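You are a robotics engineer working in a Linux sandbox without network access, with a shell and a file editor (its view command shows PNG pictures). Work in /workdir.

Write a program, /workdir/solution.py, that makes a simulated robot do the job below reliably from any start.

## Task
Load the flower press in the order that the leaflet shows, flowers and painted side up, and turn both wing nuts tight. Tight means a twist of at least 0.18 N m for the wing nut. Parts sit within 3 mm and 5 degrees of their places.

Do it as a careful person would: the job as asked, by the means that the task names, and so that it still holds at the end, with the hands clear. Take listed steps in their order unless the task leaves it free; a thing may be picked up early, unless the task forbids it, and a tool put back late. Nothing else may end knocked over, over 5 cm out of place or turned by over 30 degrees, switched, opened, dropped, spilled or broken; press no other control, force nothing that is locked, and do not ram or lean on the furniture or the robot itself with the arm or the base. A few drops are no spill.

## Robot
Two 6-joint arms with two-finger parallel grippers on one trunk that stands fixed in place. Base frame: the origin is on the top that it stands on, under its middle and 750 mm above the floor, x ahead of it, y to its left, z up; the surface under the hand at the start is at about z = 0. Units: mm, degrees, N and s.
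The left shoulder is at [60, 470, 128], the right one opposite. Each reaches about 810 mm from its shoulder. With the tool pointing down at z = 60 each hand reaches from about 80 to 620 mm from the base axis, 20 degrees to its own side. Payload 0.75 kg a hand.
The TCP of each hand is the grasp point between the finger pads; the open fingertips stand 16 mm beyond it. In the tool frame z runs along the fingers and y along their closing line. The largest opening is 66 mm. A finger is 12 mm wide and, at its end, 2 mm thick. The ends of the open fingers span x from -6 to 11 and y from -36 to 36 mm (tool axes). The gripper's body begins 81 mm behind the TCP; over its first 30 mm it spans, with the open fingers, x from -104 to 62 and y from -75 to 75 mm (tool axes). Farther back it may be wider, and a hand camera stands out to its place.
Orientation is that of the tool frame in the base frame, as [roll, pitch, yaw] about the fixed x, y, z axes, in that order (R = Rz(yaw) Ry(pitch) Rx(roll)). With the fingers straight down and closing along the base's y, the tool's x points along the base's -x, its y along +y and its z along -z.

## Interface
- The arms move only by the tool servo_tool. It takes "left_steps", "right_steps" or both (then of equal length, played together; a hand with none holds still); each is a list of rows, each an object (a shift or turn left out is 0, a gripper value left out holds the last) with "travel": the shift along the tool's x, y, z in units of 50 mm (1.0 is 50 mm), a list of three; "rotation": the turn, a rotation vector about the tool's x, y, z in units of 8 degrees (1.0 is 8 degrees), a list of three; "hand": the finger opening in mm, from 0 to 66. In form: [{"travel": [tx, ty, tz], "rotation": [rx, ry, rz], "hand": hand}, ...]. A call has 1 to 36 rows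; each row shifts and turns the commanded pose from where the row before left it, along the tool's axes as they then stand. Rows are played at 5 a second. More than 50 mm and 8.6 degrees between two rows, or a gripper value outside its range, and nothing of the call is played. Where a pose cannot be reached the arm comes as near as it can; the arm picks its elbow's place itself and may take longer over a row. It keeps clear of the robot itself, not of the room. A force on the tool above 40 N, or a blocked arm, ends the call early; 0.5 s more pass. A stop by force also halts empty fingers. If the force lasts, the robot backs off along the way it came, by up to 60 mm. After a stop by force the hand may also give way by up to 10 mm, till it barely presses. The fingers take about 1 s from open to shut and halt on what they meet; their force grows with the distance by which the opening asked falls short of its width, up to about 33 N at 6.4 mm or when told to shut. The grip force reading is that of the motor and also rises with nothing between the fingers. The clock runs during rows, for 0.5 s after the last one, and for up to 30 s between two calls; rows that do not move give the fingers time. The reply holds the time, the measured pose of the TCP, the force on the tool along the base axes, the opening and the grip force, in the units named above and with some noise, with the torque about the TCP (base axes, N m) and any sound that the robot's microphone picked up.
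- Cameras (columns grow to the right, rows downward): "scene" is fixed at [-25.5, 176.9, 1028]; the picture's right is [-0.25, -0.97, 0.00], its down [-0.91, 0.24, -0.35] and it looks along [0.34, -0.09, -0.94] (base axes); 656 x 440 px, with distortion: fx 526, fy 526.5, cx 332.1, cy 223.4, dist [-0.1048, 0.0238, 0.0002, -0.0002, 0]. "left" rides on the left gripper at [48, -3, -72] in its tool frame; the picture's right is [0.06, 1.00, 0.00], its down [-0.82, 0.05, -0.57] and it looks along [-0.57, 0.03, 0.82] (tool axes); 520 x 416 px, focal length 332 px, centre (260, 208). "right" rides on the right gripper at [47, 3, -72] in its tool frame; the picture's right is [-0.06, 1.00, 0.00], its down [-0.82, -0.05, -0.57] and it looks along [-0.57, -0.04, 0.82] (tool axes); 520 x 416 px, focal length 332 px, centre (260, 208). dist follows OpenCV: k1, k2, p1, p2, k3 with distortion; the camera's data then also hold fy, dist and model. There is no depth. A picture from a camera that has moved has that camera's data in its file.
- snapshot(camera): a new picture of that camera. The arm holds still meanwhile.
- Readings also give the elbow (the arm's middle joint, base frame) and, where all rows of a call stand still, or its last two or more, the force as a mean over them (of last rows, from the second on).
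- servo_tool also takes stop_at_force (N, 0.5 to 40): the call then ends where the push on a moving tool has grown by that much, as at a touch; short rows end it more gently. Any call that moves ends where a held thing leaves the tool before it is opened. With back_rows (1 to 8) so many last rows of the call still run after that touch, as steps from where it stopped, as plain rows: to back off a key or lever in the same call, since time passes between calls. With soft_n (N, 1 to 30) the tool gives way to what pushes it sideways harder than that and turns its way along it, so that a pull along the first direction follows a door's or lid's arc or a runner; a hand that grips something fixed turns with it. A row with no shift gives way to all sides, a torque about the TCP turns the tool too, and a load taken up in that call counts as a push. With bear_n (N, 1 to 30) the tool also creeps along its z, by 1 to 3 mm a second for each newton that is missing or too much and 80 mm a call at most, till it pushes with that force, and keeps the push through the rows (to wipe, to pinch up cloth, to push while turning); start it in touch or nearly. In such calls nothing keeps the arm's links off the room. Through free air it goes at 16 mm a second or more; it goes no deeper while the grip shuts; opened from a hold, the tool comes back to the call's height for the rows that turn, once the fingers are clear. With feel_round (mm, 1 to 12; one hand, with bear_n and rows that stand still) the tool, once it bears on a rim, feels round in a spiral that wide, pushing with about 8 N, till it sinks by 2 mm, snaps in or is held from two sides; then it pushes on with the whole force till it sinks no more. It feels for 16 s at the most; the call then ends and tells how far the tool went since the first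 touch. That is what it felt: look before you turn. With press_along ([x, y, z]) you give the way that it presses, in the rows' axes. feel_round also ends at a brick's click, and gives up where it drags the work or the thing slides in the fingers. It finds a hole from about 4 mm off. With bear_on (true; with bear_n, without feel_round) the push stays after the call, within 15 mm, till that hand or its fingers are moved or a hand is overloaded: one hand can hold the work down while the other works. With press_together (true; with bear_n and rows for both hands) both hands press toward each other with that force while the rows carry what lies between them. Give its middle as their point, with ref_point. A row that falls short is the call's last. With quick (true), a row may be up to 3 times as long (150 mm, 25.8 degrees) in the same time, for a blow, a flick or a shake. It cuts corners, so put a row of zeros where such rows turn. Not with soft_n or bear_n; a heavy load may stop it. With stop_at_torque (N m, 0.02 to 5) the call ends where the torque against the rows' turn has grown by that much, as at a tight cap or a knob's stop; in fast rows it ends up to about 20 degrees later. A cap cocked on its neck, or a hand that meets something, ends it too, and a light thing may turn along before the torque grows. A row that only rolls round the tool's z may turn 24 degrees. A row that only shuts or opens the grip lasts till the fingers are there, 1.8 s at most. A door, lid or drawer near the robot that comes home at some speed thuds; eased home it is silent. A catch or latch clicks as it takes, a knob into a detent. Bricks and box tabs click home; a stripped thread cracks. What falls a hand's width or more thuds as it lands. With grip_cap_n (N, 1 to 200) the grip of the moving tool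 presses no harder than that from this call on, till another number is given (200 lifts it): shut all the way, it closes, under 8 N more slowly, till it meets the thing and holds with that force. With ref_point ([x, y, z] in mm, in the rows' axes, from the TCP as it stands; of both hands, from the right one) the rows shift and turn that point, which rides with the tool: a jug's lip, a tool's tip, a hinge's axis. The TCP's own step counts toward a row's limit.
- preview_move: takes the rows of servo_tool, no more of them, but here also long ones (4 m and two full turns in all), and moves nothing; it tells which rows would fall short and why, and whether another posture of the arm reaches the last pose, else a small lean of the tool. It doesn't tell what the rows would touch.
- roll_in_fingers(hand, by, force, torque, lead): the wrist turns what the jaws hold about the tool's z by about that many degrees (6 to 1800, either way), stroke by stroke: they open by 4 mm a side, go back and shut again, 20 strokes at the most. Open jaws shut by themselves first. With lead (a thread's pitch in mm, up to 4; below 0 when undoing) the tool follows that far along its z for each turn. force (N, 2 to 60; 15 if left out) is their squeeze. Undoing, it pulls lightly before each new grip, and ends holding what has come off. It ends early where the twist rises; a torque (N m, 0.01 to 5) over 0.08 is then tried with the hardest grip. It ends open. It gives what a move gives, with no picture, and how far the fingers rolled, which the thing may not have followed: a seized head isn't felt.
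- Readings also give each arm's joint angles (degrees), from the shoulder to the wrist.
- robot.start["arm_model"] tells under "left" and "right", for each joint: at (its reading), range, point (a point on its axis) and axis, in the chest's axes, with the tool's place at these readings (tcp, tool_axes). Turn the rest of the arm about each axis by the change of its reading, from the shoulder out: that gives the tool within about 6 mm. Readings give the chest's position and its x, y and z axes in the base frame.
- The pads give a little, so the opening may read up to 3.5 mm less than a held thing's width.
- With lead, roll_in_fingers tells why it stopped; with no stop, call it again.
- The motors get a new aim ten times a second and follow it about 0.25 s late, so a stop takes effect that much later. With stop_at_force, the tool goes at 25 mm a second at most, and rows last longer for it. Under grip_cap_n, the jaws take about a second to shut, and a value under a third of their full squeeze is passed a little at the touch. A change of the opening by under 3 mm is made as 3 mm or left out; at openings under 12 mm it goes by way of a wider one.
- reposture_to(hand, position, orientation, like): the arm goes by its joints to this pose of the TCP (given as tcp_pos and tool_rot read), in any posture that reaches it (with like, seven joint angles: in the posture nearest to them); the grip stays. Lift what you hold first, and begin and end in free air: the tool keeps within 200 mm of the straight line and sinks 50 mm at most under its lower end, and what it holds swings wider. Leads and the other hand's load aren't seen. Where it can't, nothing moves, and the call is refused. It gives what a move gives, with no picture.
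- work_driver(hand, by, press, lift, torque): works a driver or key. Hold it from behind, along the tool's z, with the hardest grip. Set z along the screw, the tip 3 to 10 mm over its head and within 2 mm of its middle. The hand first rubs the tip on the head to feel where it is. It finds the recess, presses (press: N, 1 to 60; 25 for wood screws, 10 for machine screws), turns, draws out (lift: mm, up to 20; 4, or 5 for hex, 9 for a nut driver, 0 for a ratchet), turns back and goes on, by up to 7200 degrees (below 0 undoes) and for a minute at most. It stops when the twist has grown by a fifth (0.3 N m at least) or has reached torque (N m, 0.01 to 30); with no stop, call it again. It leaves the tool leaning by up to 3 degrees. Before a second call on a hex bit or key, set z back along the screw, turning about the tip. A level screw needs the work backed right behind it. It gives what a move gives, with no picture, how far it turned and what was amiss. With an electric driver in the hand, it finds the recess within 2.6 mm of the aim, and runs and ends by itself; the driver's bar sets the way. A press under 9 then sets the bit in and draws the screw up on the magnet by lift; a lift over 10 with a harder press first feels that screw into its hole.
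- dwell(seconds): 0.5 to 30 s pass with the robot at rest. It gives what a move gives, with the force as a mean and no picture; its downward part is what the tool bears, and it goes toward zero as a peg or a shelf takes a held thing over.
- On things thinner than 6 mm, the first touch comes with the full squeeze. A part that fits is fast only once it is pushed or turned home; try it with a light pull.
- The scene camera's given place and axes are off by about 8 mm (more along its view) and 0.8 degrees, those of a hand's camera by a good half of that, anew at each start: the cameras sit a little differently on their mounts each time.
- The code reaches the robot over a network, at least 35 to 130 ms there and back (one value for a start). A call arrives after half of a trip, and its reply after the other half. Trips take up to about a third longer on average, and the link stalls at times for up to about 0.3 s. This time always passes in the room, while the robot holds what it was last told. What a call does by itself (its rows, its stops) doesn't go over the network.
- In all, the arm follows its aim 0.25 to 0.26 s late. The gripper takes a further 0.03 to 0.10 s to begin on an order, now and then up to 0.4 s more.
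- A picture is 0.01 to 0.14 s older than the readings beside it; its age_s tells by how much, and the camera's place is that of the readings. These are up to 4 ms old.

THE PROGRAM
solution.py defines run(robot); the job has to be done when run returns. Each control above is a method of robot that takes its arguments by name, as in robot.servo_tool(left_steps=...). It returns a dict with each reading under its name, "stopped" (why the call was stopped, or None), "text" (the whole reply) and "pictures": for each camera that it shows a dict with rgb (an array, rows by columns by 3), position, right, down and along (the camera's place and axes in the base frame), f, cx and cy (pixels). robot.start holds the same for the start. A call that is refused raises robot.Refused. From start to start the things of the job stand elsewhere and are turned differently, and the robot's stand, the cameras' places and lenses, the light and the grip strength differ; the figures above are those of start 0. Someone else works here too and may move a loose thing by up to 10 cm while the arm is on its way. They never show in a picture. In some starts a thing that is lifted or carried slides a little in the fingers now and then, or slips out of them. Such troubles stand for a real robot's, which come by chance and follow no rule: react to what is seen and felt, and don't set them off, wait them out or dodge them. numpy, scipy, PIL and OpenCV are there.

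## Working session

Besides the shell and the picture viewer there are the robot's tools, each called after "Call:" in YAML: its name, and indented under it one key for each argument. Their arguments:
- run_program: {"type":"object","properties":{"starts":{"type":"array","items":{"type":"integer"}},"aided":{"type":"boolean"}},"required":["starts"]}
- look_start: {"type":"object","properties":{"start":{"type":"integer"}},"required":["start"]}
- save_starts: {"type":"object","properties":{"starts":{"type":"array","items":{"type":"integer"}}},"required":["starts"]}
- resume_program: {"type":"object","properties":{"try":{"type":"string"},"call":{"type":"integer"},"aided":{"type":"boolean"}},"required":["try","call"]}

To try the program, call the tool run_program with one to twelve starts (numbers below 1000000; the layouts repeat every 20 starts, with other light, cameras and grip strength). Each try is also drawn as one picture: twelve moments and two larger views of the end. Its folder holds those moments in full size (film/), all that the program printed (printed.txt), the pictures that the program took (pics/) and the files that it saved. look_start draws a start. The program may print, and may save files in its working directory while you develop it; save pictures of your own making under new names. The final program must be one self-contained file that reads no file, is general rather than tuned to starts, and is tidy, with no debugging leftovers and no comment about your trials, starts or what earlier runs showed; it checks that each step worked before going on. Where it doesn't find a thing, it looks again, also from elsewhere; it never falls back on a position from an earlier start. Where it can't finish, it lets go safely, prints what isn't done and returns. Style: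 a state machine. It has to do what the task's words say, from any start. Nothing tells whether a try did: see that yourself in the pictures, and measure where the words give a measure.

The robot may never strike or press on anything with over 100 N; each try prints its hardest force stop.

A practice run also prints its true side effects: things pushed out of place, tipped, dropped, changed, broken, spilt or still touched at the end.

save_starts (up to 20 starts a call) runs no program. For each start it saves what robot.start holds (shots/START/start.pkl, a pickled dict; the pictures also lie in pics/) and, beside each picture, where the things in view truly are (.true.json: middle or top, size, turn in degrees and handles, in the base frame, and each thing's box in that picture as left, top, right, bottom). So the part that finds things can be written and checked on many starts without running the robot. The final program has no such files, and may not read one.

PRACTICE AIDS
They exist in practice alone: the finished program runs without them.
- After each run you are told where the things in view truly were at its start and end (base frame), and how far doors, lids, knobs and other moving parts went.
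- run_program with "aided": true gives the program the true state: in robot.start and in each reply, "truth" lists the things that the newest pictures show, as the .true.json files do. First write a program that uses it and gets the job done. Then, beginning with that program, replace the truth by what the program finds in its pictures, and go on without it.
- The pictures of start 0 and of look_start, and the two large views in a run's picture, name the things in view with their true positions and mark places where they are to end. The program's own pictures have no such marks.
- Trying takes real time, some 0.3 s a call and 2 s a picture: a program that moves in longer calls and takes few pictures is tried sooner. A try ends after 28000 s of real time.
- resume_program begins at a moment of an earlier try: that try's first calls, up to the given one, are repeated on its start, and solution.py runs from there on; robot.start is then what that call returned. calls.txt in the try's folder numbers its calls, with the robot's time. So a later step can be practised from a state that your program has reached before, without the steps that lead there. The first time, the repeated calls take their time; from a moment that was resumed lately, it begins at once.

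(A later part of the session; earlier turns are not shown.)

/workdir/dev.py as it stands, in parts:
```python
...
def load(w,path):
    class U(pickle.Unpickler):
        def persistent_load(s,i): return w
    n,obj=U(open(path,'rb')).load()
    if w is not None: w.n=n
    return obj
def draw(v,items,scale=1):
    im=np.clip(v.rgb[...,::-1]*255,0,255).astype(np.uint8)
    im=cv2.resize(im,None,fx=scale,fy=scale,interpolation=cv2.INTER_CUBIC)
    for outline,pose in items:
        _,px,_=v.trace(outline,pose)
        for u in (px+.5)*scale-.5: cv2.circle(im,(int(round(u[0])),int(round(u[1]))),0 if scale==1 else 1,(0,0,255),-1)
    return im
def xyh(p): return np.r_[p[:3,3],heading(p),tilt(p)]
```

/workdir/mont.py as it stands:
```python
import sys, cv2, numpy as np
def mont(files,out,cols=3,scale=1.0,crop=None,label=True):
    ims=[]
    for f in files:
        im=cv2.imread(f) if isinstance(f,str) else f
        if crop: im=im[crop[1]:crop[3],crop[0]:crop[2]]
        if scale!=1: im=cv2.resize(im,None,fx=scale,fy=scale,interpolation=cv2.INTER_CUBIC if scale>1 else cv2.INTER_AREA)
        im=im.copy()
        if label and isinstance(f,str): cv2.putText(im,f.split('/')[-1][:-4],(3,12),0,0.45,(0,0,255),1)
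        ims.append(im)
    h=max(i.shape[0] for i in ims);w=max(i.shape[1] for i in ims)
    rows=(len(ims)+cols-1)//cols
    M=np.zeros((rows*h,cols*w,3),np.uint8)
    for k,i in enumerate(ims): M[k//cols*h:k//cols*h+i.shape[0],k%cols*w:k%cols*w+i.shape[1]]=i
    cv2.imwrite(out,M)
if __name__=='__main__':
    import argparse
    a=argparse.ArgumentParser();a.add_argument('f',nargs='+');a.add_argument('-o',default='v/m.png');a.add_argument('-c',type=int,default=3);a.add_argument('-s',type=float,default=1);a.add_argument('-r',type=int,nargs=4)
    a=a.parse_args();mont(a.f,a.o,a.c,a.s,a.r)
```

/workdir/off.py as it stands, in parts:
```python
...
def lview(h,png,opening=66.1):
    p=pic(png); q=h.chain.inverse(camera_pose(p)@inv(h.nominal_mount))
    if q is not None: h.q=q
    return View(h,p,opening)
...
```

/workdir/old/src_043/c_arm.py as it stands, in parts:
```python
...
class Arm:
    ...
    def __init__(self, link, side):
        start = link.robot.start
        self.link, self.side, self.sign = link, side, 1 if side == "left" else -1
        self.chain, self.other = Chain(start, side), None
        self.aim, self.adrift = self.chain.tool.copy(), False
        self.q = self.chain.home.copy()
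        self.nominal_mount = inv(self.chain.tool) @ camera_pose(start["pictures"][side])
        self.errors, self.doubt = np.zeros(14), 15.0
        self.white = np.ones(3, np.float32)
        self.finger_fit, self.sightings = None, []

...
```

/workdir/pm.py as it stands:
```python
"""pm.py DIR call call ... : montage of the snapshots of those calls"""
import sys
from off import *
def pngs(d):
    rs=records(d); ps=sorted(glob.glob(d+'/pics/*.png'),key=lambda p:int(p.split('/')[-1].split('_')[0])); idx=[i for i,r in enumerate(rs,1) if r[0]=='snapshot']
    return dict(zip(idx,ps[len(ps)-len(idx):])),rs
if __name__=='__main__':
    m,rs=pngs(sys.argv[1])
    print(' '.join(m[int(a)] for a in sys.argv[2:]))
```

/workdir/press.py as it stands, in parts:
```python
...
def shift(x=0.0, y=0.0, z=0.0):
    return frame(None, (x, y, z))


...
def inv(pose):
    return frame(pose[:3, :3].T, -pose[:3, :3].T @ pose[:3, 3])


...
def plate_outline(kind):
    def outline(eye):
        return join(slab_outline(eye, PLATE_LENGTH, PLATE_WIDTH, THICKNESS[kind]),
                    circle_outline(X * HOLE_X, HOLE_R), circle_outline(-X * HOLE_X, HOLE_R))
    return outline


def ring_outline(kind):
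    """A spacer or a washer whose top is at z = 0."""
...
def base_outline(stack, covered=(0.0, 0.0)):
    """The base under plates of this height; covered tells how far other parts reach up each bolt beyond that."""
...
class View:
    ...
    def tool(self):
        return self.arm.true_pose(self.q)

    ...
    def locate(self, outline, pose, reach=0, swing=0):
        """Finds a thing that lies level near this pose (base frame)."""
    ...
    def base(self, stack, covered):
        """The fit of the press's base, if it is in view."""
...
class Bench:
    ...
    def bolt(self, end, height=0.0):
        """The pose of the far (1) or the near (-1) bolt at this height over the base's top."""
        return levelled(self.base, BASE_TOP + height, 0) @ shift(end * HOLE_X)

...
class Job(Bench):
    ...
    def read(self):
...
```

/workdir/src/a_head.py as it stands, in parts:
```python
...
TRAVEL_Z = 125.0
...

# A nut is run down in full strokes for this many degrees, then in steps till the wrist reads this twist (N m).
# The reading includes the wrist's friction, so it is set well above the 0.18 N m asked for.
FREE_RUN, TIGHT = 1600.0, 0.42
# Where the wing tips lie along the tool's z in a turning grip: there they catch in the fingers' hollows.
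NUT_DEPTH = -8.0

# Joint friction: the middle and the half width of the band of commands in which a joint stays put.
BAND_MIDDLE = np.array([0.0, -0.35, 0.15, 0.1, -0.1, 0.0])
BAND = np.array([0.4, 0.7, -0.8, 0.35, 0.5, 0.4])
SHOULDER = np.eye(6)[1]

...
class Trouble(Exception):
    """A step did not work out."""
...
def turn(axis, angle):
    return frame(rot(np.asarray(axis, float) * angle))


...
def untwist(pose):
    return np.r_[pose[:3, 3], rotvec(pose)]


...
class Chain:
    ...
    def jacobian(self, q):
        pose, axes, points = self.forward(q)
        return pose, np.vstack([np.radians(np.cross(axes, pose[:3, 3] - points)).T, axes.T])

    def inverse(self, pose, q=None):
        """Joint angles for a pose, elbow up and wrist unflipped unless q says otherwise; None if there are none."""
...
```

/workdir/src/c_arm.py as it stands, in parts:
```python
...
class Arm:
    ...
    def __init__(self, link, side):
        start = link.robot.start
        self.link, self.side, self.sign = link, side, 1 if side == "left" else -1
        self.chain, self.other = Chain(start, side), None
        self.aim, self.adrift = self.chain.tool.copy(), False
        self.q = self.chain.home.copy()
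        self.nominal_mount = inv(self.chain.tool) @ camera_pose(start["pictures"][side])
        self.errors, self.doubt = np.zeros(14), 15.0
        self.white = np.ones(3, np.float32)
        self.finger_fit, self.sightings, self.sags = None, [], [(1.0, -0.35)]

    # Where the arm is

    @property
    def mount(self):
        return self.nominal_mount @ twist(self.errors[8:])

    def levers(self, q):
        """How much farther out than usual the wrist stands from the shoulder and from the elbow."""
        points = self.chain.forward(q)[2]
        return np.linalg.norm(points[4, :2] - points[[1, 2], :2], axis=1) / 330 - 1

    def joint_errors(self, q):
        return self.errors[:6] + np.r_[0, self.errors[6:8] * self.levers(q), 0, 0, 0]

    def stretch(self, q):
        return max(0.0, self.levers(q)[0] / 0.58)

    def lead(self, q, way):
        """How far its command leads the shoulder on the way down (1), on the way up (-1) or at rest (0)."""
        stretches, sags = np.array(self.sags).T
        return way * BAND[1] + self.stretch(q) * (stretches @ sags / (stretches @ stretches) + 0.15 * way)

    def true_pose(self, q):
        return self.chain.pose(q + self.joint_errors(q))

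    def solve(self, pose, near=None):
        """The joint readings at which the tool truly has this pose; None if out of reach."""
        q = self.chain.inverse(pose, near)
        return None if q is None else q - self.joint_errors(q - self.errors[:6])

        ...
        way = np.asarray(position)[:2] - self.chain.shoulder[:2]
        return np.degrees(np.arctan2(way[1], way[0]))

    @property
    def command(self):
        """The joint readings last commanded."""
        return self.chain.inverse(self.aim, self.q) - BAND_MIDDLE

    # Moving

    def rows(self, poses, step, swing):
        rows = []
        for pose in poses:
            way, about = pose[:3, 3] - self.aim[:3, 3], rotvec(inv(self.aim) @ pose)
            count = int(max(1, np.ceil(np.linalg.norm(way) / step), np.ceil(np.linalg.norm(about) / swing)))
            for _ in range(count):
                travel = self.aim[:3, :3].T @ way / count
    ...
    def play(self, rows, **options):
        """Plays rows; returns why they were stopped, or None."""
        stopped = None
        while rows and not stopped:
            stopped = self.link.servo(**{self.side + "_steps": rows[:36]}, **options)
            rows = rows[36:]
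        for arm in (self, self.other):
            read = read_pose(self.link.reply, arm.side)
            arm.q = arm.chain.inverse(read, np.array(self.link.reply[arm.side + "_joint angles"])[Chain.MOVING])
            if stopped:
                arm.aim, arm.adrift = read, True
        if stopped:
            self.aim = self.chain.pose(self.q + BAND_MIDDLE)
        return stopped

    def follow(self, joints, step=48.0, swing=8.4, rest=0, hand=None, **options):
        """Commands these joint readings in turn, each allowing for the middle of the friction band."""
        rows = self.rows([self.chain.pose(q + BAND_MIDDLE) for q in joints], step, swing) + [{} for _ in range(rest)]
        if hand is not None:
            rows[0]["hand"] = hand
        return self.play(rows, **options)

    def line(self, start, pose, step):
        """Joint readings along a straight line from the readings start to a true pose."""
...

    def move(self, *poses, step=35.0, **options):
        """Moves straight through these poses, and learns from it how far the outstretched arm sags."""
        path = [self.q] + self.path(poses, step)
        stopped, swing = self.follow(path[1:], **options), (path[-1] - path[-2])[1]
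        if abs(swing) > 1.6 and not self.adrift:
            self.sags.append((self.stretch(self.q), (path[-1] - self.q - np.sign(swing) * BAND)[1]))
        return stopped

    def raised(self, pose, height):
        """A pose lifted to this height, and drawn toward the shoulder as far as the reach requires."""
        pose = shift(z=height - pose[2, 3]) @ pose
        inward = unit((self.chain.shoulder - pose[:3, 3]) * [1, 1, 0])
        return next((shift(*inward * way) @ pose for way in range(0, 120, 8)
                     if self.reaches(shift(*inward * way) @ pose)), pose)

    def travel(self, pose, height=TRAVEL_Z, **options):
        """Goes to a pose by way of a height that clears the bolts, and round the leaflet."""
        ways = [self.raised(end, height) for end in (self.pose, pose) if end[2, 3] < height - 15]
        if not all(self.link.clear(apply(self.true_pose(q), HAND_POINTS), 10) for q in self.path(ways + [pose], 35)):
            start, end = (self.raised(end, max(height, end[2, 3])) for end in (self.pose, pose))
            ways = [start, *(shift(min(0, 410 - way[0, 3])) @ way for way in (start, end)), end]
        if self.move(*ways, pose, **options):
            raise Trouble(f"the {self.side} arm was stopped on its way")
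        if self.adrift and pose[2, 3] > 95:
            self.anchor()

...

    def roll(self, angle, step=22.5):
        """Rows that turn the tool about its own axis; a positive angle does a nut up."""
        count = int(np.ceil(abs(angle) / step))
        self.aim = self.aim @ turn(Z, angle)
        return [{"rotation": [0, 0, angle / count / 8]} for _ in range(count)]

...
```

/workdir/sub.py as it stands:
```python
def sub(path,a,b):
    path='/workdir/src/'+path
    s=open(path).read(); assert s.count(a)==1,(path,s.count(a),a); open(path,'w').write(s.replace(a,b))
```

```bash
cd /workdir; grep "ringcheck\|TROUBLE" runs/044_start28/out.txt | cut -c1-150|tail -n 22; python3 - <<'E'
import pm
m,recs=pm.pngs('runs/044_start28')
print([c for c in m if 338<c<412])
E
python3 mont.py $(python3 pm.py runs/044_start28 344 346 348 354 356 358) -o v/m.png -c 3 -s 0.8
```

```text
  ringcheck daisy 0.92 84.0 daisy [-0.04  0.34  1.68]
  ringcheck card 0.89 79.0 card [-0.97  1.55  1.12]
  ringcheck board 0.94 85.0 board [ 0.34 -2.8   0.88]
  ringcheck spacer 0.36 27.0 0.21 0.45 [ 1.14 -1.12 -0.83]
  ringcheck spacer 0.29 22.0 0.26 0.49 [ 0.25 -1.7  -0.1 ]
  ringcheck spacer 0.22 17.0 0.35 0.46 [ 0.76 -0.66  0.46]
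  ringcheck spacer 0.18 8.0 0.18 0.22 [ 1.2  -0.4  -0.18]
  ringcheck spacer 0.36 27.0 0.26 0.47 [ 0.5  -0.35 -0.31]
  ringcheck spacer 0.24 18.0 0.32 0.48 [ 0.95 -0.16 -0.51]
TROUBLE 715 call 358 fit_part the spacer is not in its place None
  ringcheck spacer 0.49 37.0 0.86 0.0 [-0.77  2.27  0.93]
  ringcheck spacer 0.38 29.0 0.97 0.0 [-0.36  2.37  0.74]
  ringcheck spacer 0.46 35.0 0.88 0.0 [-0.2   2.71  0.85]
  ringcheck spacer 0.62 31.0 0.24 0.0 [0.36 3.71 0.34]
  ringcheck spacer 0.2 15.0 0.71 0.08 [-0.36  1.14 -0.11]
  ringcheck spacer 0.5 38.0 0.77 0.0 [ 0.75  3.81 -0.09]
TROUBLE 877 call 459 fit_part no loose spacer is to be seen None
TROUBLE 946 call 510 fit_part no loose spacer is to be seen None
TROUBLE 1016 call 561 fit_part no loose spacer is to be seen None
TROUBLE 1090 call 616 fit_part no loose spacer is to be seen None
TROUBLE 1160 call 667 fit_part no loose spacer is to be seen None
TROUBLE 1235 call 722 fit_part no loose spacer is to be seen None
[340, 344, 346, 348, 354, 356, 358, 364, 367, 369, 371, 381, 382, 390, 394, 396, 398, 406, 408, 410]
```

View /workdir/v/m.png

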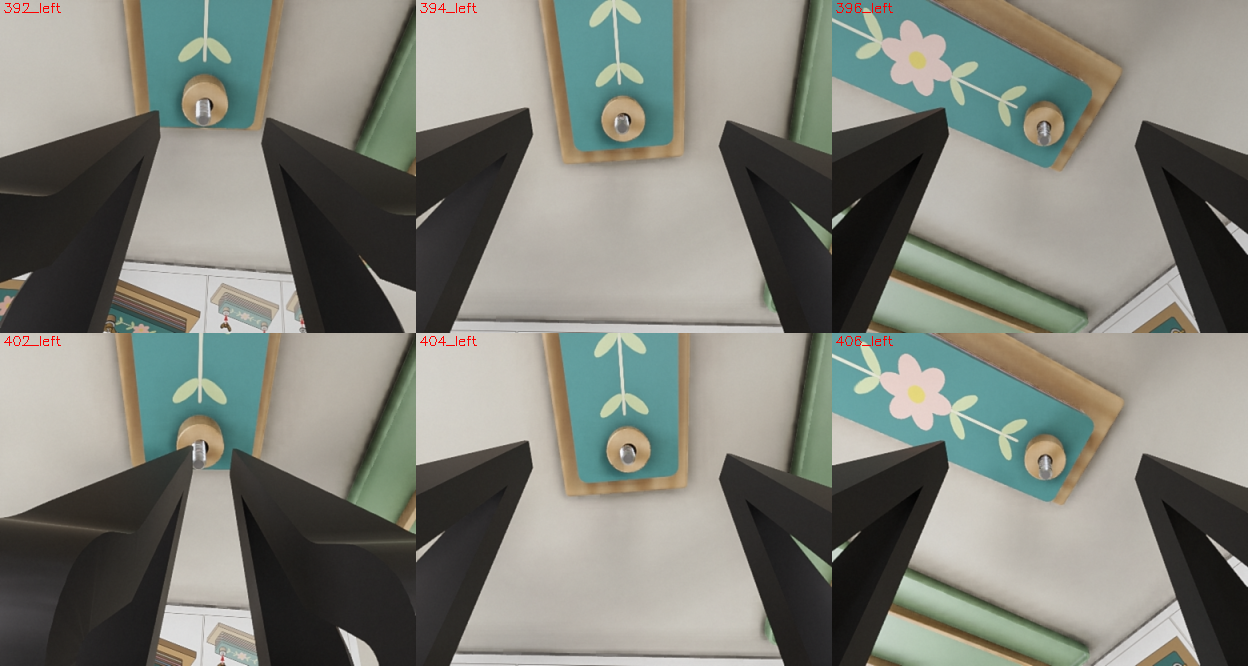

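```bash
cd /workdir; cat off.py pm.py; ls runs/044_start28/ck* | tr '\n' ' '; grep "STATE" runs/044_start28/out.txt | cut -c1-140 | head -24
```

```text
"""offline helpers"""
import pickle, time, json, glob, numpy as np, cv2
import press as P
from press import *
from dev import load, draw, xyh
from mont import mont
np.set_printoptions(precision=2,suppress=True,linewidth=170)
class FakeRobot:
    def __init__(s,start): s.start=start
def pic(png):
    d=json.load(open(png[:-4]+'.json')); d['rgb']=cv2.imread(png)[...,::-1].copy(); return d
def lview(h,png,opening=66.1):
    p=pic(png); q=h.chain.inverse(camera_pose(p)@inv(h.nominal_mount))
    if q is not None: h.q=q
    return View(h,p,opening)
def last(): return sorted(glob.glob('/workdir/runs/*'))[-1]

class End(BaseException): pass
def records(d):
    out=[]
    with open(d+'/rec.pkl','rb') as f:
        while True:
            try: out.append(pickle.load(f))
            except EOFError: return out
class Replay:
    """gives back the recorded replies of a run, with its pictures"""
    class Refused(Exception): pass
    def __init__(s,d,n0=0):
        s.start=pickle.load(open(d+'/start.pkl','rb')); s.recs=records(d); s.i=0; s.n=n0; s.truth=s.start.get('truth'); s.t=0
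        pngs=[p for p in sorted(glob.glob(d+'/pics/*.png'))]
        ns=sum(r[0]=='snapshot' for r in s.recs); s.pngs=pngs[len(pngs)-ns:]; s.k=0
    def __getattr__(s,name):
        def g(**k):
            if s.i>=len(s.recs): raise End('recording over')
            n,a,r=s.recs[s.i]; s.i+=1; s.n+=1
            if n!=name: raise End(f'diverged at {s.n}: {name} for {n}')
            if isinstance(r,str): raise s.Refused(r)
            if name=='snapshot':
                s.png=s.pngs[s.k]; s.k+=1
                r['pictures'][a['camera']]['rgb']=cv2.imread(s.png)[...,::-1].copy()
            if r.get('truth'): s.truth=r['truth']
            s.t=r.get('time_s',s.t)
            return r
        return g
"""pm.py DIR call call ... : montage of the snapshots of those calls"""
import sys
from off import *
def pngs(d):
    rs=records(d); ps=sorted(glob.glob(d+'/pics/*.png'),key=lambda p:int(p.split('/')[-1].split('_')[0])); idx=[i for i,r in enumerate(rs,1) if r[0]=='snapshot']
    return dict(zip(idx,ps[len(ps)-len(idx):])),rs
if __name__=='__main__':
    m,rs=pngs(sys.argv[1])
    print(' '.join(m[int(a)] for a in sys.argv[2:]))
runs/044_start28/ck_113.pkl runs/044_start28/ck_137.pkl runs/044_start28/ck_196.pkl runs/044_start28/ck_220.pkl runs/044_start28/ck_246.pkl runs/044_start28/ck_270.pkl runs/044_start28/ck_295.pkl runs/044_start28/ck_314.pkl runs/044_start28/ck_34.pkl runs/044_start28/ck_362.pkl runs/044_start28/ck_364.pkl runs/044_start28/ck_39.pkl runs/044_start28/ck_410.pkl runs/044_start28/ck_462.pkl runs/044_start28/ck_464.pkl runs/044_start28/ck_513.pkl runs/044_start28/ck_515.pkl runs/044_start28/ck_564.pkl runs/044_start28/ck_566.pkl runs/044_start28/ck_619.pkl runs/044_start28/ck_621.pkl runs/044_start28/ck_64.pkl runs/044_start28/ck_670.pkl runs/044_start28/ck_672.pkl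 runs/044_start28/ck_84.pkl STATE survey None t 0 call 0 real 0 None [([270.0, -50.0, 41.0], -148.0, 0)]
STATE read None t 78 call 34 real 87 [271.15 -47.09  32.1 ] [([270.0, -50.0, 41.0], -148.0, 0)]
STATE fetch_base ('card', 0) t 90 call 39 real 98 [271.15 -47.09  32.1 ] [([270.0, -50.0, 41.0], -148.0, 0)]
STATE study ('card', 0) t 136 call 64 real 140 [269.39  -5.05   5.08] [([268.0, -9.0, 41.0], -175.0, 0)]
STATE fit_part ('card', 0) t 170 call 84 real 169 [267.89  -4.64   5.82] [([268.0, -9.0, 41.0], -175.0, 0)]
STATE fit_part ('lavender', 0) t 223 call 113 real 245 [268.65  -5.93   6.  ] [([268.0, -9.0, 41.0], -175.0, 0)]
STATE fit_part ('card', 0) t 272 call 137 real 306 [267.96  -4.31   5.89] [([268.0, -10.0, 41.0], -175.0, 0)]
STATE fit_part ('fern', 0) t 400 call 196 real 476 [268.64  -7.5    6.14] [([267.0, -9.0, 41.0], -175.0, 0)]
STATE fit_part ('card', 0) t 448 call 220 real 538 [267.06  -4.31   5.97] [([267.0, -9.0, 41.0], -174.0, 0)]
STATE fit_part ('daisy', 0) t 503 call 246 real 615 [267.3   -5.84   6.12] [([266.0, -7.0, 41.0], -174.0, 0)]
STATE fit_part ('card', 0) t 550 call 270 real 683 [266.1   -2.98   6.03] [([266.0, -7.0, 41.0], -174.0, 0)]
STATE fit_part ('board', 0) t 602 call 295 real 748 [266.32  -4.67   6.25] [([266.0, -7.0, 41.0], -174.0, 0)]
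STATE fit_part ('spacer', 1) t 633 call 314 real 789 [266.09  -3.21   6.12] [([266.0, -8.0, 41.0], -174.0, 0)]
STATE check_base ('spacer', 1) t 721 call 362 real 902 [266.49  -5.6    6.39] [([265.0, -6.0, 41.0], -173.0, 0)]
STATE fetch_base ('spacer', 1) t 723 call 364 real 904 [265.28  -2.38   7.95] [([265.0, -6.0, 41.0], -173.0, 0)]
STATE study ('spacer', 1) t 723 call 364 real 904 [265.28  -2.38   7.95] [([265.0, -6.0, 41.0], -173.0, 0)]
STATE fit_part ('spacer', 1) t 723 call 364 real 904 [265.28  -2.38   7.95] [([265.0, -6.0, 41.0], -173.0, 0)]
STATE fit_part ('spacer', -1) t 812 call 410 real 1041 [265.11  -2.92   7.94] [([266.0, -4.0, 41.0], -172.0, 0)]
STATE check_base ('spacer', -1) t 882 call 462 real 1105 [265.11  -2.92   7.94] [([266.0, -4.0, 41.0], -172.0, 0)]
STATE fetch_base ('spacer', -1) t 884 call 464 real 1107 [266.54  -0.89   8.78] [([266.0, -4.0, 41.0], -172.0, 0)]
STATE study ('spacer', -1) t 884 call 464 real 1107 [266.54  -0.89   8.78] [([266.0, -4.0, 41.0], -172.0, 0)]
STATE fit_part ('spacer', -1) t 884 call 464 real 1107 [266.54  -0.89   8.78] [([266.0, -4.0, 41.0], -172.0, 0)]
STATE check_base ('spacer', -1) t 951 call 513 real 1170 [266.54  -0.89   8.78] [([266.0, -4.0, 41.0], -172.0, 0)]
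STATE fetch_base ('spacer', -1) t 953 call 515 real 1172 [266.37  -1.14   8.69] [([266.0, -4.0, 41.0], -172.0, 0)]
```

```bash
cd /workdir; cp press.py old/press_044.py; rm -rf old/src_044; cp -r src old/src_044; cat > t53.py <<'E'
from off import *
import pm
d='runs/044_start28'; m,rs=pm.pngs(d)
J=load(None,d+'/ck_362.pkl'); ims=[]
for c in (344,346,348):
    h=J.left; v=lview(h,m[c],rs[c-2][2]['left_gripper_width'])
    pose=J.bolt(1,J.stack+13)
    print(c,xyh(J.base),xyh(pose),[(t['name'],t['centre']) for t in rs[c-1][2]['truth'] if 'spacer' in t['name'] or 'base' in t['name']])
    f=v.locate(base_outline(J.stack,J.covered),J.base,10,6); print('  base',xyh(f.pose),f.share,f.count)
    g=v.locate(ring_outline('spacer'),pose,12,0); print('  ring',xyh(g.pose),g.share,g.count)
    g2=v.locate(plate_outline('board'),J.base@shift(z=J.stack),10,4); print('  board',xyh(g2.pose),g2.share,g2.count)
    ims.append(draw(v,[(ring_outline('spacer'),inv(v.camera)@pose),(base_outline(J.stack,J.covered),inv(v.camera)@J.base)],1)[:260])
cv2.imwrite('v/m.png',np.hstack(ims))
E
python3 t53.py
```

```text
344 [266.49  -5.6   14.2    6.39   0.  ] [334.07   1.97  65.2    6.39   0.  ] [('flower press base', [265.0, -6.0, 41.0]), ('bobbin spacer', [337.0, 380.0, 12.0]), ('bobbin spacer', [332.0, 3.0, 60.0])]
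  base [266.41  -1.99  13.58   7.47   0.1 ] 0.8490566037735849 45.0
  ring [332.45   7.55  65.85   6.32   0.02] 0.9078947368421053 69.0
  board [268.86  -1.54  52.63   7.77   0.02] 0.5087719298245614 29.0
346 [266.49  -5.6   14.2    6.39   0.  ] [334.07   1.97  65.2    6.39   0.  ] [('flower press base', [265.0, -6.0, 41.0]), ('bobbin spacer', [337.0, 380.0, 12.0]), ('bobbin spacer', [332.0, 3.0, 60.0])]
  base [265.3   -2.21  13.75   7.36   0.08] 1.0 80.0
  ring [332.47   7.41  65.68   6.36   0.03] 0.8947368421052632 68.0
  board [271.55  -1.37  52.71   7.8    0.03] 0.7910447761194029 53.0
348 [266.49  -5.6   14.2    6.39   0.  ] [334.07   1.97  65.2    6.39   0.  ] [('flower press base', [265.0, -6.0, 41.0]), ('bobbin spacer', [337.0, 380.0, 12.0]), ('bobbin spacer', [332.0, 3.0, 60.0])]
  base [265.33  -1.92  14.29   7.4    0.14] 0.8620689655172413 50.0
  ring [332.62   7.57  65.83   6.08   0.  ] 0.9473684210526315 72.0
  board [265.53  -2.3   52.26   7.86   0.09] 0.8181818181818182 63.0
```

View /workdir/v/m.png

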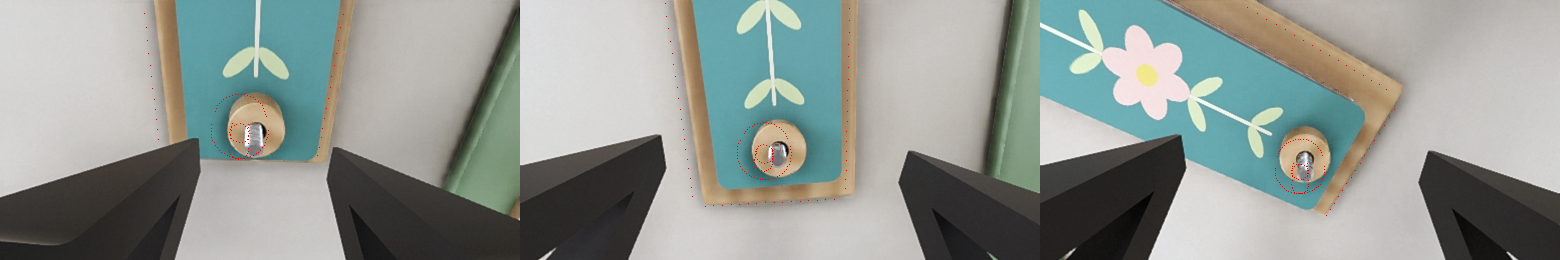

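```bash
cd /workdir; grep -B8 "has left its bolt" runs/044_start30/out.txt | sed 's/np.float64//g' | cut -c1-220; grep TROUBLE runs/044_start30/out.txt | cut -c1-120; cat exp1.py | head -20; cat ex2.py
```

```text
  nut 1671 [338.05   7.72  88.67 145.06   0.02  -0.  ] 0.7 32.0 [([208.0, -8.0, 79.0], -105.0, 0), ([343.0, 12.0, 79.0], -43.0, 0)]
  meet 1690 q6 4 [  0.34  -2.93 -11.12   0.29  -1.12  -0.24] 0.5 36.0 [338.58   6.68  88.5 ] [([276.0, 2.0, 41.0], -172.0, 0)]
  nut 1693 [342.54   9.43  83.94 137.25   0.51   0.1 ] 0.96 71.0 [([208.0, -8.0, 79.0], -105.0, 0), ([343.0, 12.0, 79.0], -43.0, 0)]
  nut 1696 [343.59   5.24  87.41 135.48   0.09  -0.07] 0.69 34.0 [([208.0, -8.0, 79.0], -104.0, 0), ([343.0, 12.0, 79.0], -43.0, 0)]
  meet 1708 q6 13 [ -0.08   0.17 -16.91   0.43  -1.66  -3.36] 0.27 20.0 [341.89   5.29  87.1 ] [([276.0, 2.0, 41.0], -172.0, 0)]
  nut 1712 [342.52   9.63  84.24 137.22   0.54   0.1 ] 1.0 74.0 [([208.0, -8.0, 79.0], -104.0, 0), ([343.0, 12.0, 79.0], -43.0, 0)]
  nut 1714 [343.67   4.9   88.18 135.82   0.13  -0.08] 0.6 30.0 [([208.0, -8.0, 79.0], -104.0, 0), ([343.0, 12.0, 79.0], -43.0, 0)]
  nut 1718 [341.34   6.59  85.47 150.68   0.09  -0.04] 0.44 24.0 [([208.0, -8.0, 79.0], -104.0, 0), ([343.0, 12.0, 79.0], -43.0, 0)]
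TROUBLE 1718 call 979 tighten a wing nut has left its bolt None
TROUBLE 1172 call 667 tighten the wrist was stopped while turning a nut stopped in row 1 (right hand): the held thing le
TROUBLE 1718 call 979 tighten a wing nut has left its bolt None
TROUBLE 1868 call 1087 fetch_nut no loose wing nut is to be seen None
TROUBLE 1995 call 1175 fit_nut the base is not where it was None
TROUBLE 2049 call 1207 fetch_nut the wing nut is not where it was None
TROUBLE 2091 call 1232 fit_nut the base is not where it was None
TROUBLE 2213 call 1302 fit_nut the base is not where it was None
from dev import *
def pick(w,J,h,name,force=15,prot=4):
    kind=name[0]; p=h.things[name]; top=p[2,3]
    yaw=-h.sign*90+wrap(heading(p)+h.sign*90,180); p=flat(*p[:3,3],yaw)
    v=h.view_from(p[:3,3],yaw,200,20)
    f=v.locate(plate_outline(kind),p,8,6); pr('plate',xyh(f.pose),f.share,f.count)
    p=levelled(f.pose,top,yaw)
    g=pointing_down(p[:3,3]+Z*(TIP_Z-THICKNESS[kind]-prot),heading(p))@shift(-TIP_X)
    h.move(shift(z=25)@g,step=25)
    t=w.t; ok=h.settle(g,(1,1.2,.6),3); pr('settle',ok,w.t-t,untwist(inv(g)@h.pose))
    rel=inv(h.pose)@p
    pr('grip',h.grip(0,force),J.link.reply[h.side+'_finger_force'],untwist(inv(g)@h.pose))
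    h.move(shift(z=TRAVEL_Z-g[2,3])@g,rest=2)
    return rel
def in_hand(h,v,kind,rel,spread=(3,.7,2,.7,2,.7)):
    prior=inv(h.mount)@rel
    f=v.fit(plate_outline(kind),prior,spread,(12,8,5,3,2,2))
    return h.mount@f.pose,f
def rd(rel): return np.r_[rel[:3,3],rotvec(np.diag([-1.,1,-1])@rel[:3,:3])]
def in_hand2(h,v,kind,rel):
from hk import *
def begin(robot,ck):
    w=Wrap(robot); J=load(w,ck); J.link.robot=w
    if 'left_tcp_pos' in robot.start: J.link.reply=robot.start
    hooks(w,J); return w,J
def F(J,h): return np.array(J.link.reply[h.side+'_wrist_force'])
def land(J,h,pose,rise,within):
    goal=h.solve(pose)
    c=h.hover(h.true_pose(goal-rise*h.down(goal)),within); f0=F(J,h)[2]
    c=h.sink(c,(h.pose-pose)[2,3]+1,rows=5)
    for _ in range(4):
        z=h.pose[2,3]; pr('    land',round((h.pose-pose)[2,3],1),F(J,h))
        if F(J,h)[2]>8: break
        c=h.sink(c,3,rows=2)
        if z-h.pose[2,3]<.4: break
    h.follow([c+SHOULDER*(h.q-c)],rest=1); pr('    eased',round((h.pose-pose)[2,3],1),F(J,h))
def see(h,held,name,spread=(3,3,2,4,6,8)):
    v=h.look(); f=v.fit(nut_outline,inv(h.mount)@held,spread,(14,9,6,4,3,2)); p=h.mount@f.pose
    cv2.imwrite(name+'.png',draw(v,[(nut_outline,f.pose)],2)[130:430,340:700])
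    return p,round(f.share,2)
def desc(p):
    a=p[:3,2]; y=p[:3,1]*np.sign(p[1,1])
    return np.r_[p[:3,3],np.degrees(np.arctan2(a[0],-a[2])),np.degrees(np.arcsin(y[0])),np.degrees(np.arcsin(y[2]))]
```

```bash
cd /workdir; cat sub.py; python3 - <<'E'
from sub import sub
sub('a_head.py','''# A nut is run down in full strokes for this many degrees, then in steps till the wrist reads this twist (N m).
# The reading includes the wrist's friction, so it is set well above the 0.18 N m asked for.
FREE_RUN, TIGHT = 1600.0, 0.42
# Where the wing tips lie along the tool's z in a turning grip: there they catch in the fingers' hollows.
NUT_DEPTH = -8.0

# Joint friction: the middle and the half width of the band of commands in which a joint stays put.
BAND_MIDDLE = np.array([0.0, -0.35, 0.15, 0.1, -0.1, 0.0])
BAND = np.array([0.4, 0.7, -0.8, 0.35, 0.5, 0.4])
''','''# A nut is run down in full strokes for this many degrees, then in steps till the wrist reads this twist (N m).
# The reading includes the wrist's friction, so it is set well above the 0.18 N m asked for.
FREE_RUN, TIGHT = 1700.0, 0.42
# The fingers turn a nut as a fork astride its hub: their opening, and how far they turn till they meet the wings.
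FORK, FORK_PLAY = 20.0, 35.0

# How far its command leads a joint that slides against its friction, and the pattern that shakes the joints loose.
FRICTION = np.array([0.2, 0.6, 0.5, 0.2, 0.35, 0.35])
QUIVER = np.array([0.4, 0.7, -0.8, 0.35, 0.5, 0.4])
''')
s=open('src/c_arm.py').read()
def cut(s,a,b,new=''):
    i=s.index(a); j=s.index(b,i); return s[:i]+new+s[j:]
s=s.replace("self.aim, self.adrift = self.chain.tool.copy(), False\n        self.q = self.chain.home.copy()","self.aim, self.q = self.chain.tool.copy(), self.chain.home.copy()")
s=s.replace("self.finger_fit, self.sightings, self.sags = None, [], [(1.0, -0.35)]","self.finger_fit, self.sightings = None, []")
s=cut(s,"    def stretch(self","    def true_pose")
s=cut(s,'    @property\n    def command(self)',"    # Moving",'''    @property
    def command(self):
        """The joint readings that the last command would lead to if the joints had no friction."""
        command = self.chain.inverse(self.aim, self.q)
        return self.q if command is None else command

    @property
    def friction(self):
        return FRICTION + SHOULDER * 0.62 * max(-0.2, self.levers(self.q)[0])

    def trim(self, lead, share=1.0):
        """Takes the sag out of the record of the command, knowing how far it must now be leading the joints."""
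        command = self.command
        self.aim = self.chain.pose(command + share * (self.q + lead - command))

''')
s=s.replace('''                arm.aim, arm.adrift = read, True
        if stopped:
            self.aim = self.chain.pose(self.q + BAND_MIDDLE)
''','''                arm.aim = read
''')
s=s.replace('''        """Commands these joint readings in turn, each allowing for the middle of the friction band."""
        rows = self.rows([self.chain.pose(q + BAND_MIDDLE) for q in joints]''','''        """Commands these joint readings in turn."""
        rows = self.rows([self.chain.pose(q) for q in joints]''')
s=cut(s,"    def move(self","    def raised",'''    def move(self, *poses, step=35.0, **options):
        return self.follow(self.path(poses, step), **options)

''')
s=s.replace("def travel(self, pose, height=TRAVEL_Z, **options):\n        \"\"\"Goes to a pose by way","def travel(self, pose, height=TRAVEL_Z, step=35.0, **options):\n        \"\"\"Goes through free air to a pose, by way").replace("by way of a height that clears the bolts, and round the leaflet","by way of a height that clears the bolts and round the leaflet")
s=cut(s,"        if self.move(*ways, pose","    def roll(",'''        path, lead = self.path(ways + [pose], step), self.command - self.q
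        changes = np.diff([self.command, *path], axis=0)
        if self.follow(path, **options):
            raise Trouble(f"the {self.side} arm was stopped on its way")
        for change in changes:
            lead = np.clip(lead + change, -self.friction, self.friction)
        self.trim(lead, 0.75)

    def hover(self, pose, within, lever=0.0, rounds=4):
        """Brings the arm to rest at a pose in free air with a dying quiver, which takes the friction out.

        It goes on till the miss, in the tool's axes, is small against within (x, y, z); a degree of yaw counts
        as lever millimetres.
        """
        path, goal = self.line(self.q, pose, 20.0), self.solve(pose)
        shaking = [goal + size * QUIVER for size in np.linspace(3.2, 1.0, 12) * (-1) ** np.arange(12)] + [goal]
        for count in range(rounds):
            if self.follow(shaking if count else path + shaking, rest=1):
                raise Trouble(f"the {self.side} arm was stopped while lining up")
            self.trim(0, 1 / (count + 1.35))
            miss = untwist(inv(pose) @ self.pose)
            if np.linalg.norm(miss[:3] / within) + lever * abs(miss[5]) / within[1] < 1:
                break

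    def down(self, q):
        """The turn of the shoulder alone that lowers the tool by a millimetre; the other joints stay put in it."""
        return -SHOULDER / self.chain.jacobian(q)[1][2, 1]

    def sink(self, way, quiver=0.0, rows=3):
        """Lowers the tool by the shoulder; a quiver of the other joints lets a held part find its way sideways."""
        start = self.command
        change = SHOULDER * (self.q + np.sign(way) * self.friction - start) + way * self.down(self.q)
        self.follow([start + t * change + quiver * (t > 0.2) * (-1) ** i * QUIVER * (1 - SHOULDER)
                     for i, t in enumerate(np.arange(1, rows + 1) / rows)] + [start + change])

    def ease(self):
        """Takes the drive off the shoulder, so that the tool neither creeps on nor presses."""
        self.follow([np.where(SHOULDER, self.q, self.command)])

    def approach(self, height):
        """Sinks through free air to about this height, and learns from that how hard the shoulder goes."""
        top = self.pose[2, 3]
        for _ in range(3):
            self.sink(max(3.0, self.pose[2, 3] - height))
            self.trim(np.where(SHOULDER, self.friction, self.command - self.q))
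            if self.pose[2, 3] < min(top - 1.5, height + 3):
                break

    def over(self, pose, height):
        """The pose from which the tool sinks by this height into the given one."""
        goal = self.solve(pose)
        if goal is None:
            raise Trouble(f"the {self.side} hand cannot reach {np.round(pose[:3, 3])}")
        return self.true_pose(goal - height * self.down(goal))

    def touch_down(self, pose, rise, within):
        """Lines up this far above a pose and lowers the tool into it, or onto what is in the way."""
        self.hover(self.over(pose, rise), within)
        self.approach(pose[2, 3] + 4)
        for more in (0.0, 2.0, 4.0):
            left = (self.pose - pose)[2, 3]
            if left > 0.7 and (not more or self.link.reply[self.side + "_wrist_force"][2] < 13):
                self.sink(min(left + more, 7), rows=1)
        self.ease()

''')
open('src/c_arm.py','w').write(s)
E
grep -n "sink\|rise(\|ease(\|hover(\|BAND\|adrift\|anchor" src/[d-h]*.py
```

```text
def sub(path,a,b):
    path='/workdir/src/'+path
    s=open(path).read(); assert s.count(a)==1,(path,s.count(a),a); open(path,'w').write(s.replace(a,b))
src/f_plates.py:25:            command = hand.hover(hand.over(on_tips, 7), (1.0, 1.0, 5), 0 if end else 1.2, rounds=6)
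src/f_plates.py:28:            command = hand.sink(command, (hand.pose - on_tips)[2, 3] + push, quiver=1.3)
src/f_plates.py:30:            command = hand.sink(command, push, quiver=1.3, rows=8)
src/f_plates.py:38:            hand.rise(command, 20)
src/f_plates.py:41:    def release(self, hand, on_tips, level, opening):
src/f_plates.py:54:        hand.hover(above, (1.5, 1.2, 4))
src/f_plates.py:111:                hand.hover(shift(z=1) @ grasp, (3, 2, 2), 1.0, rounds=3)
src/g_nuts.py:134:            taker.hover(grasp, (1.5, 2, 2))
src/g_nuts.py:150:        hand.sink(hand.hover(shift(z=8) @ pose, (2, 2, 4)), 22, rows=6)
src/g_nuts.py:180:                hand.ease(hand.sink(hand.command, z - NUT_DEPTH + count - 1, rows=2))
src/g_nuts.py:182:                hand.ease(hand.rise(hand.command, NUT_DEPTH - z + 2 * count))
src/h_states.py:112:            self.release(hand, on_tips, BASE_TOP + self.stack + {"spacer": 1, "washer": 5}.get(kind, -1), 36 if end else OPEN)
```

```bash
cd /workdir; grep -h "ringcheck \(washer\|spacer\)" runs/0[34]*/out.txt | cut -c1-90 | sort | awk '{print}' | head -60
```

```text
  ringcheck spacer 0.18 8.0 0.18 0.22 [ 1.2  -0.4  -0.18]
  ringcheck spacer 0.2 15.0 0.71 0.08 [-0.36  1.14 -0.11]
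  ringcheck spacer 0.22 17.0 0.35 0.46 [ 0.76 -0.66  0.46]
  ringcheck spacer 0.24 18.0 0.32 0.48 [ 0.95 -0.16 -0.51]
  ringcheck spacer 0.29 22.0 0.26 0.49 [ 0.25 -1.7  -0.1 ]
  ringcheck spacer 0.36 27.0 0.21 0.45 [ 1.14 -1.12 -0.83]
  ringcheck spacer 0.36 27.0 0.26 0.47 [ 0.5  -0.35 -0.31]
  ringcheck spacer 0.38 29.0 0.97 0.0 [-0.36  2.37  0.74]
  ringcheck spacer 0.46 35.0 0.88 0.0 [-0.2   2.71  0.85]
  ringcheck spacer 0.49 37.0 0.86 0.0 [-0.77  2.27  0.93]
  ringcheck spacer 0.5 38.0 0.77 0.0 [ 0.75  3.81 -0.09]
  ringcheck spacer 0.62 31.0 0.24 0.0 [0.36 3.71 0.34]
  ringcheck spacer 0.87 66.0 0.85 0.0 [-0.18 -0.59  0.95]
  ringcheck spacer 0.89 68.0 0.92 0.0 [0.44 0.69 1.79]
  ringcheck spacer 0.91 69.0 0.92 0.0 [0.76 0.14 1.92]
  ringcheck spacer 0.92 70.0 0.85 0.0 [-0.55 -1.25  1.49]
  ringcheck spacer 0.92 70.0 0.93 0.0 [ 0.66 -1.96  1.41]
  ringcheck spacer 0.93 71.0 0.92 0.0 [0.1  2.34 1.52]
  ringcheck spacer 0.96 73.0 0.89 0.0 [ 0.87 -0.95  1.28]
  ringcheck spacer 0.96 73.0 0.9 0.0 [0.23 0.81 1.59]
  ringcheck washer 0.17 14.0 0.01 0.35 [-0.59  1.88  0.19]
  ringcheck washer 0.66 71.0 0.0 0.0 [-1.46  0.14  3.28]
  ringcheck washer 0.68 73.0 0.0 0.0 [-1.46  1.21  2.03]
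  ringcheck washer 0.79 66.0 0.0 0.0 [-0.67  1.91  1.77]
  ringcheck washer 0.82 69.0 0.0 0.0 [-0.3  -1.68  2.6 ]
  ringcheck washer 0.9 76.0 0.0 0.0 [0.06 0.33 2.41]
  ringcheck washer 0.95 80.0 0.0 0.0 [ 1.25 -4.32  0.23]
```

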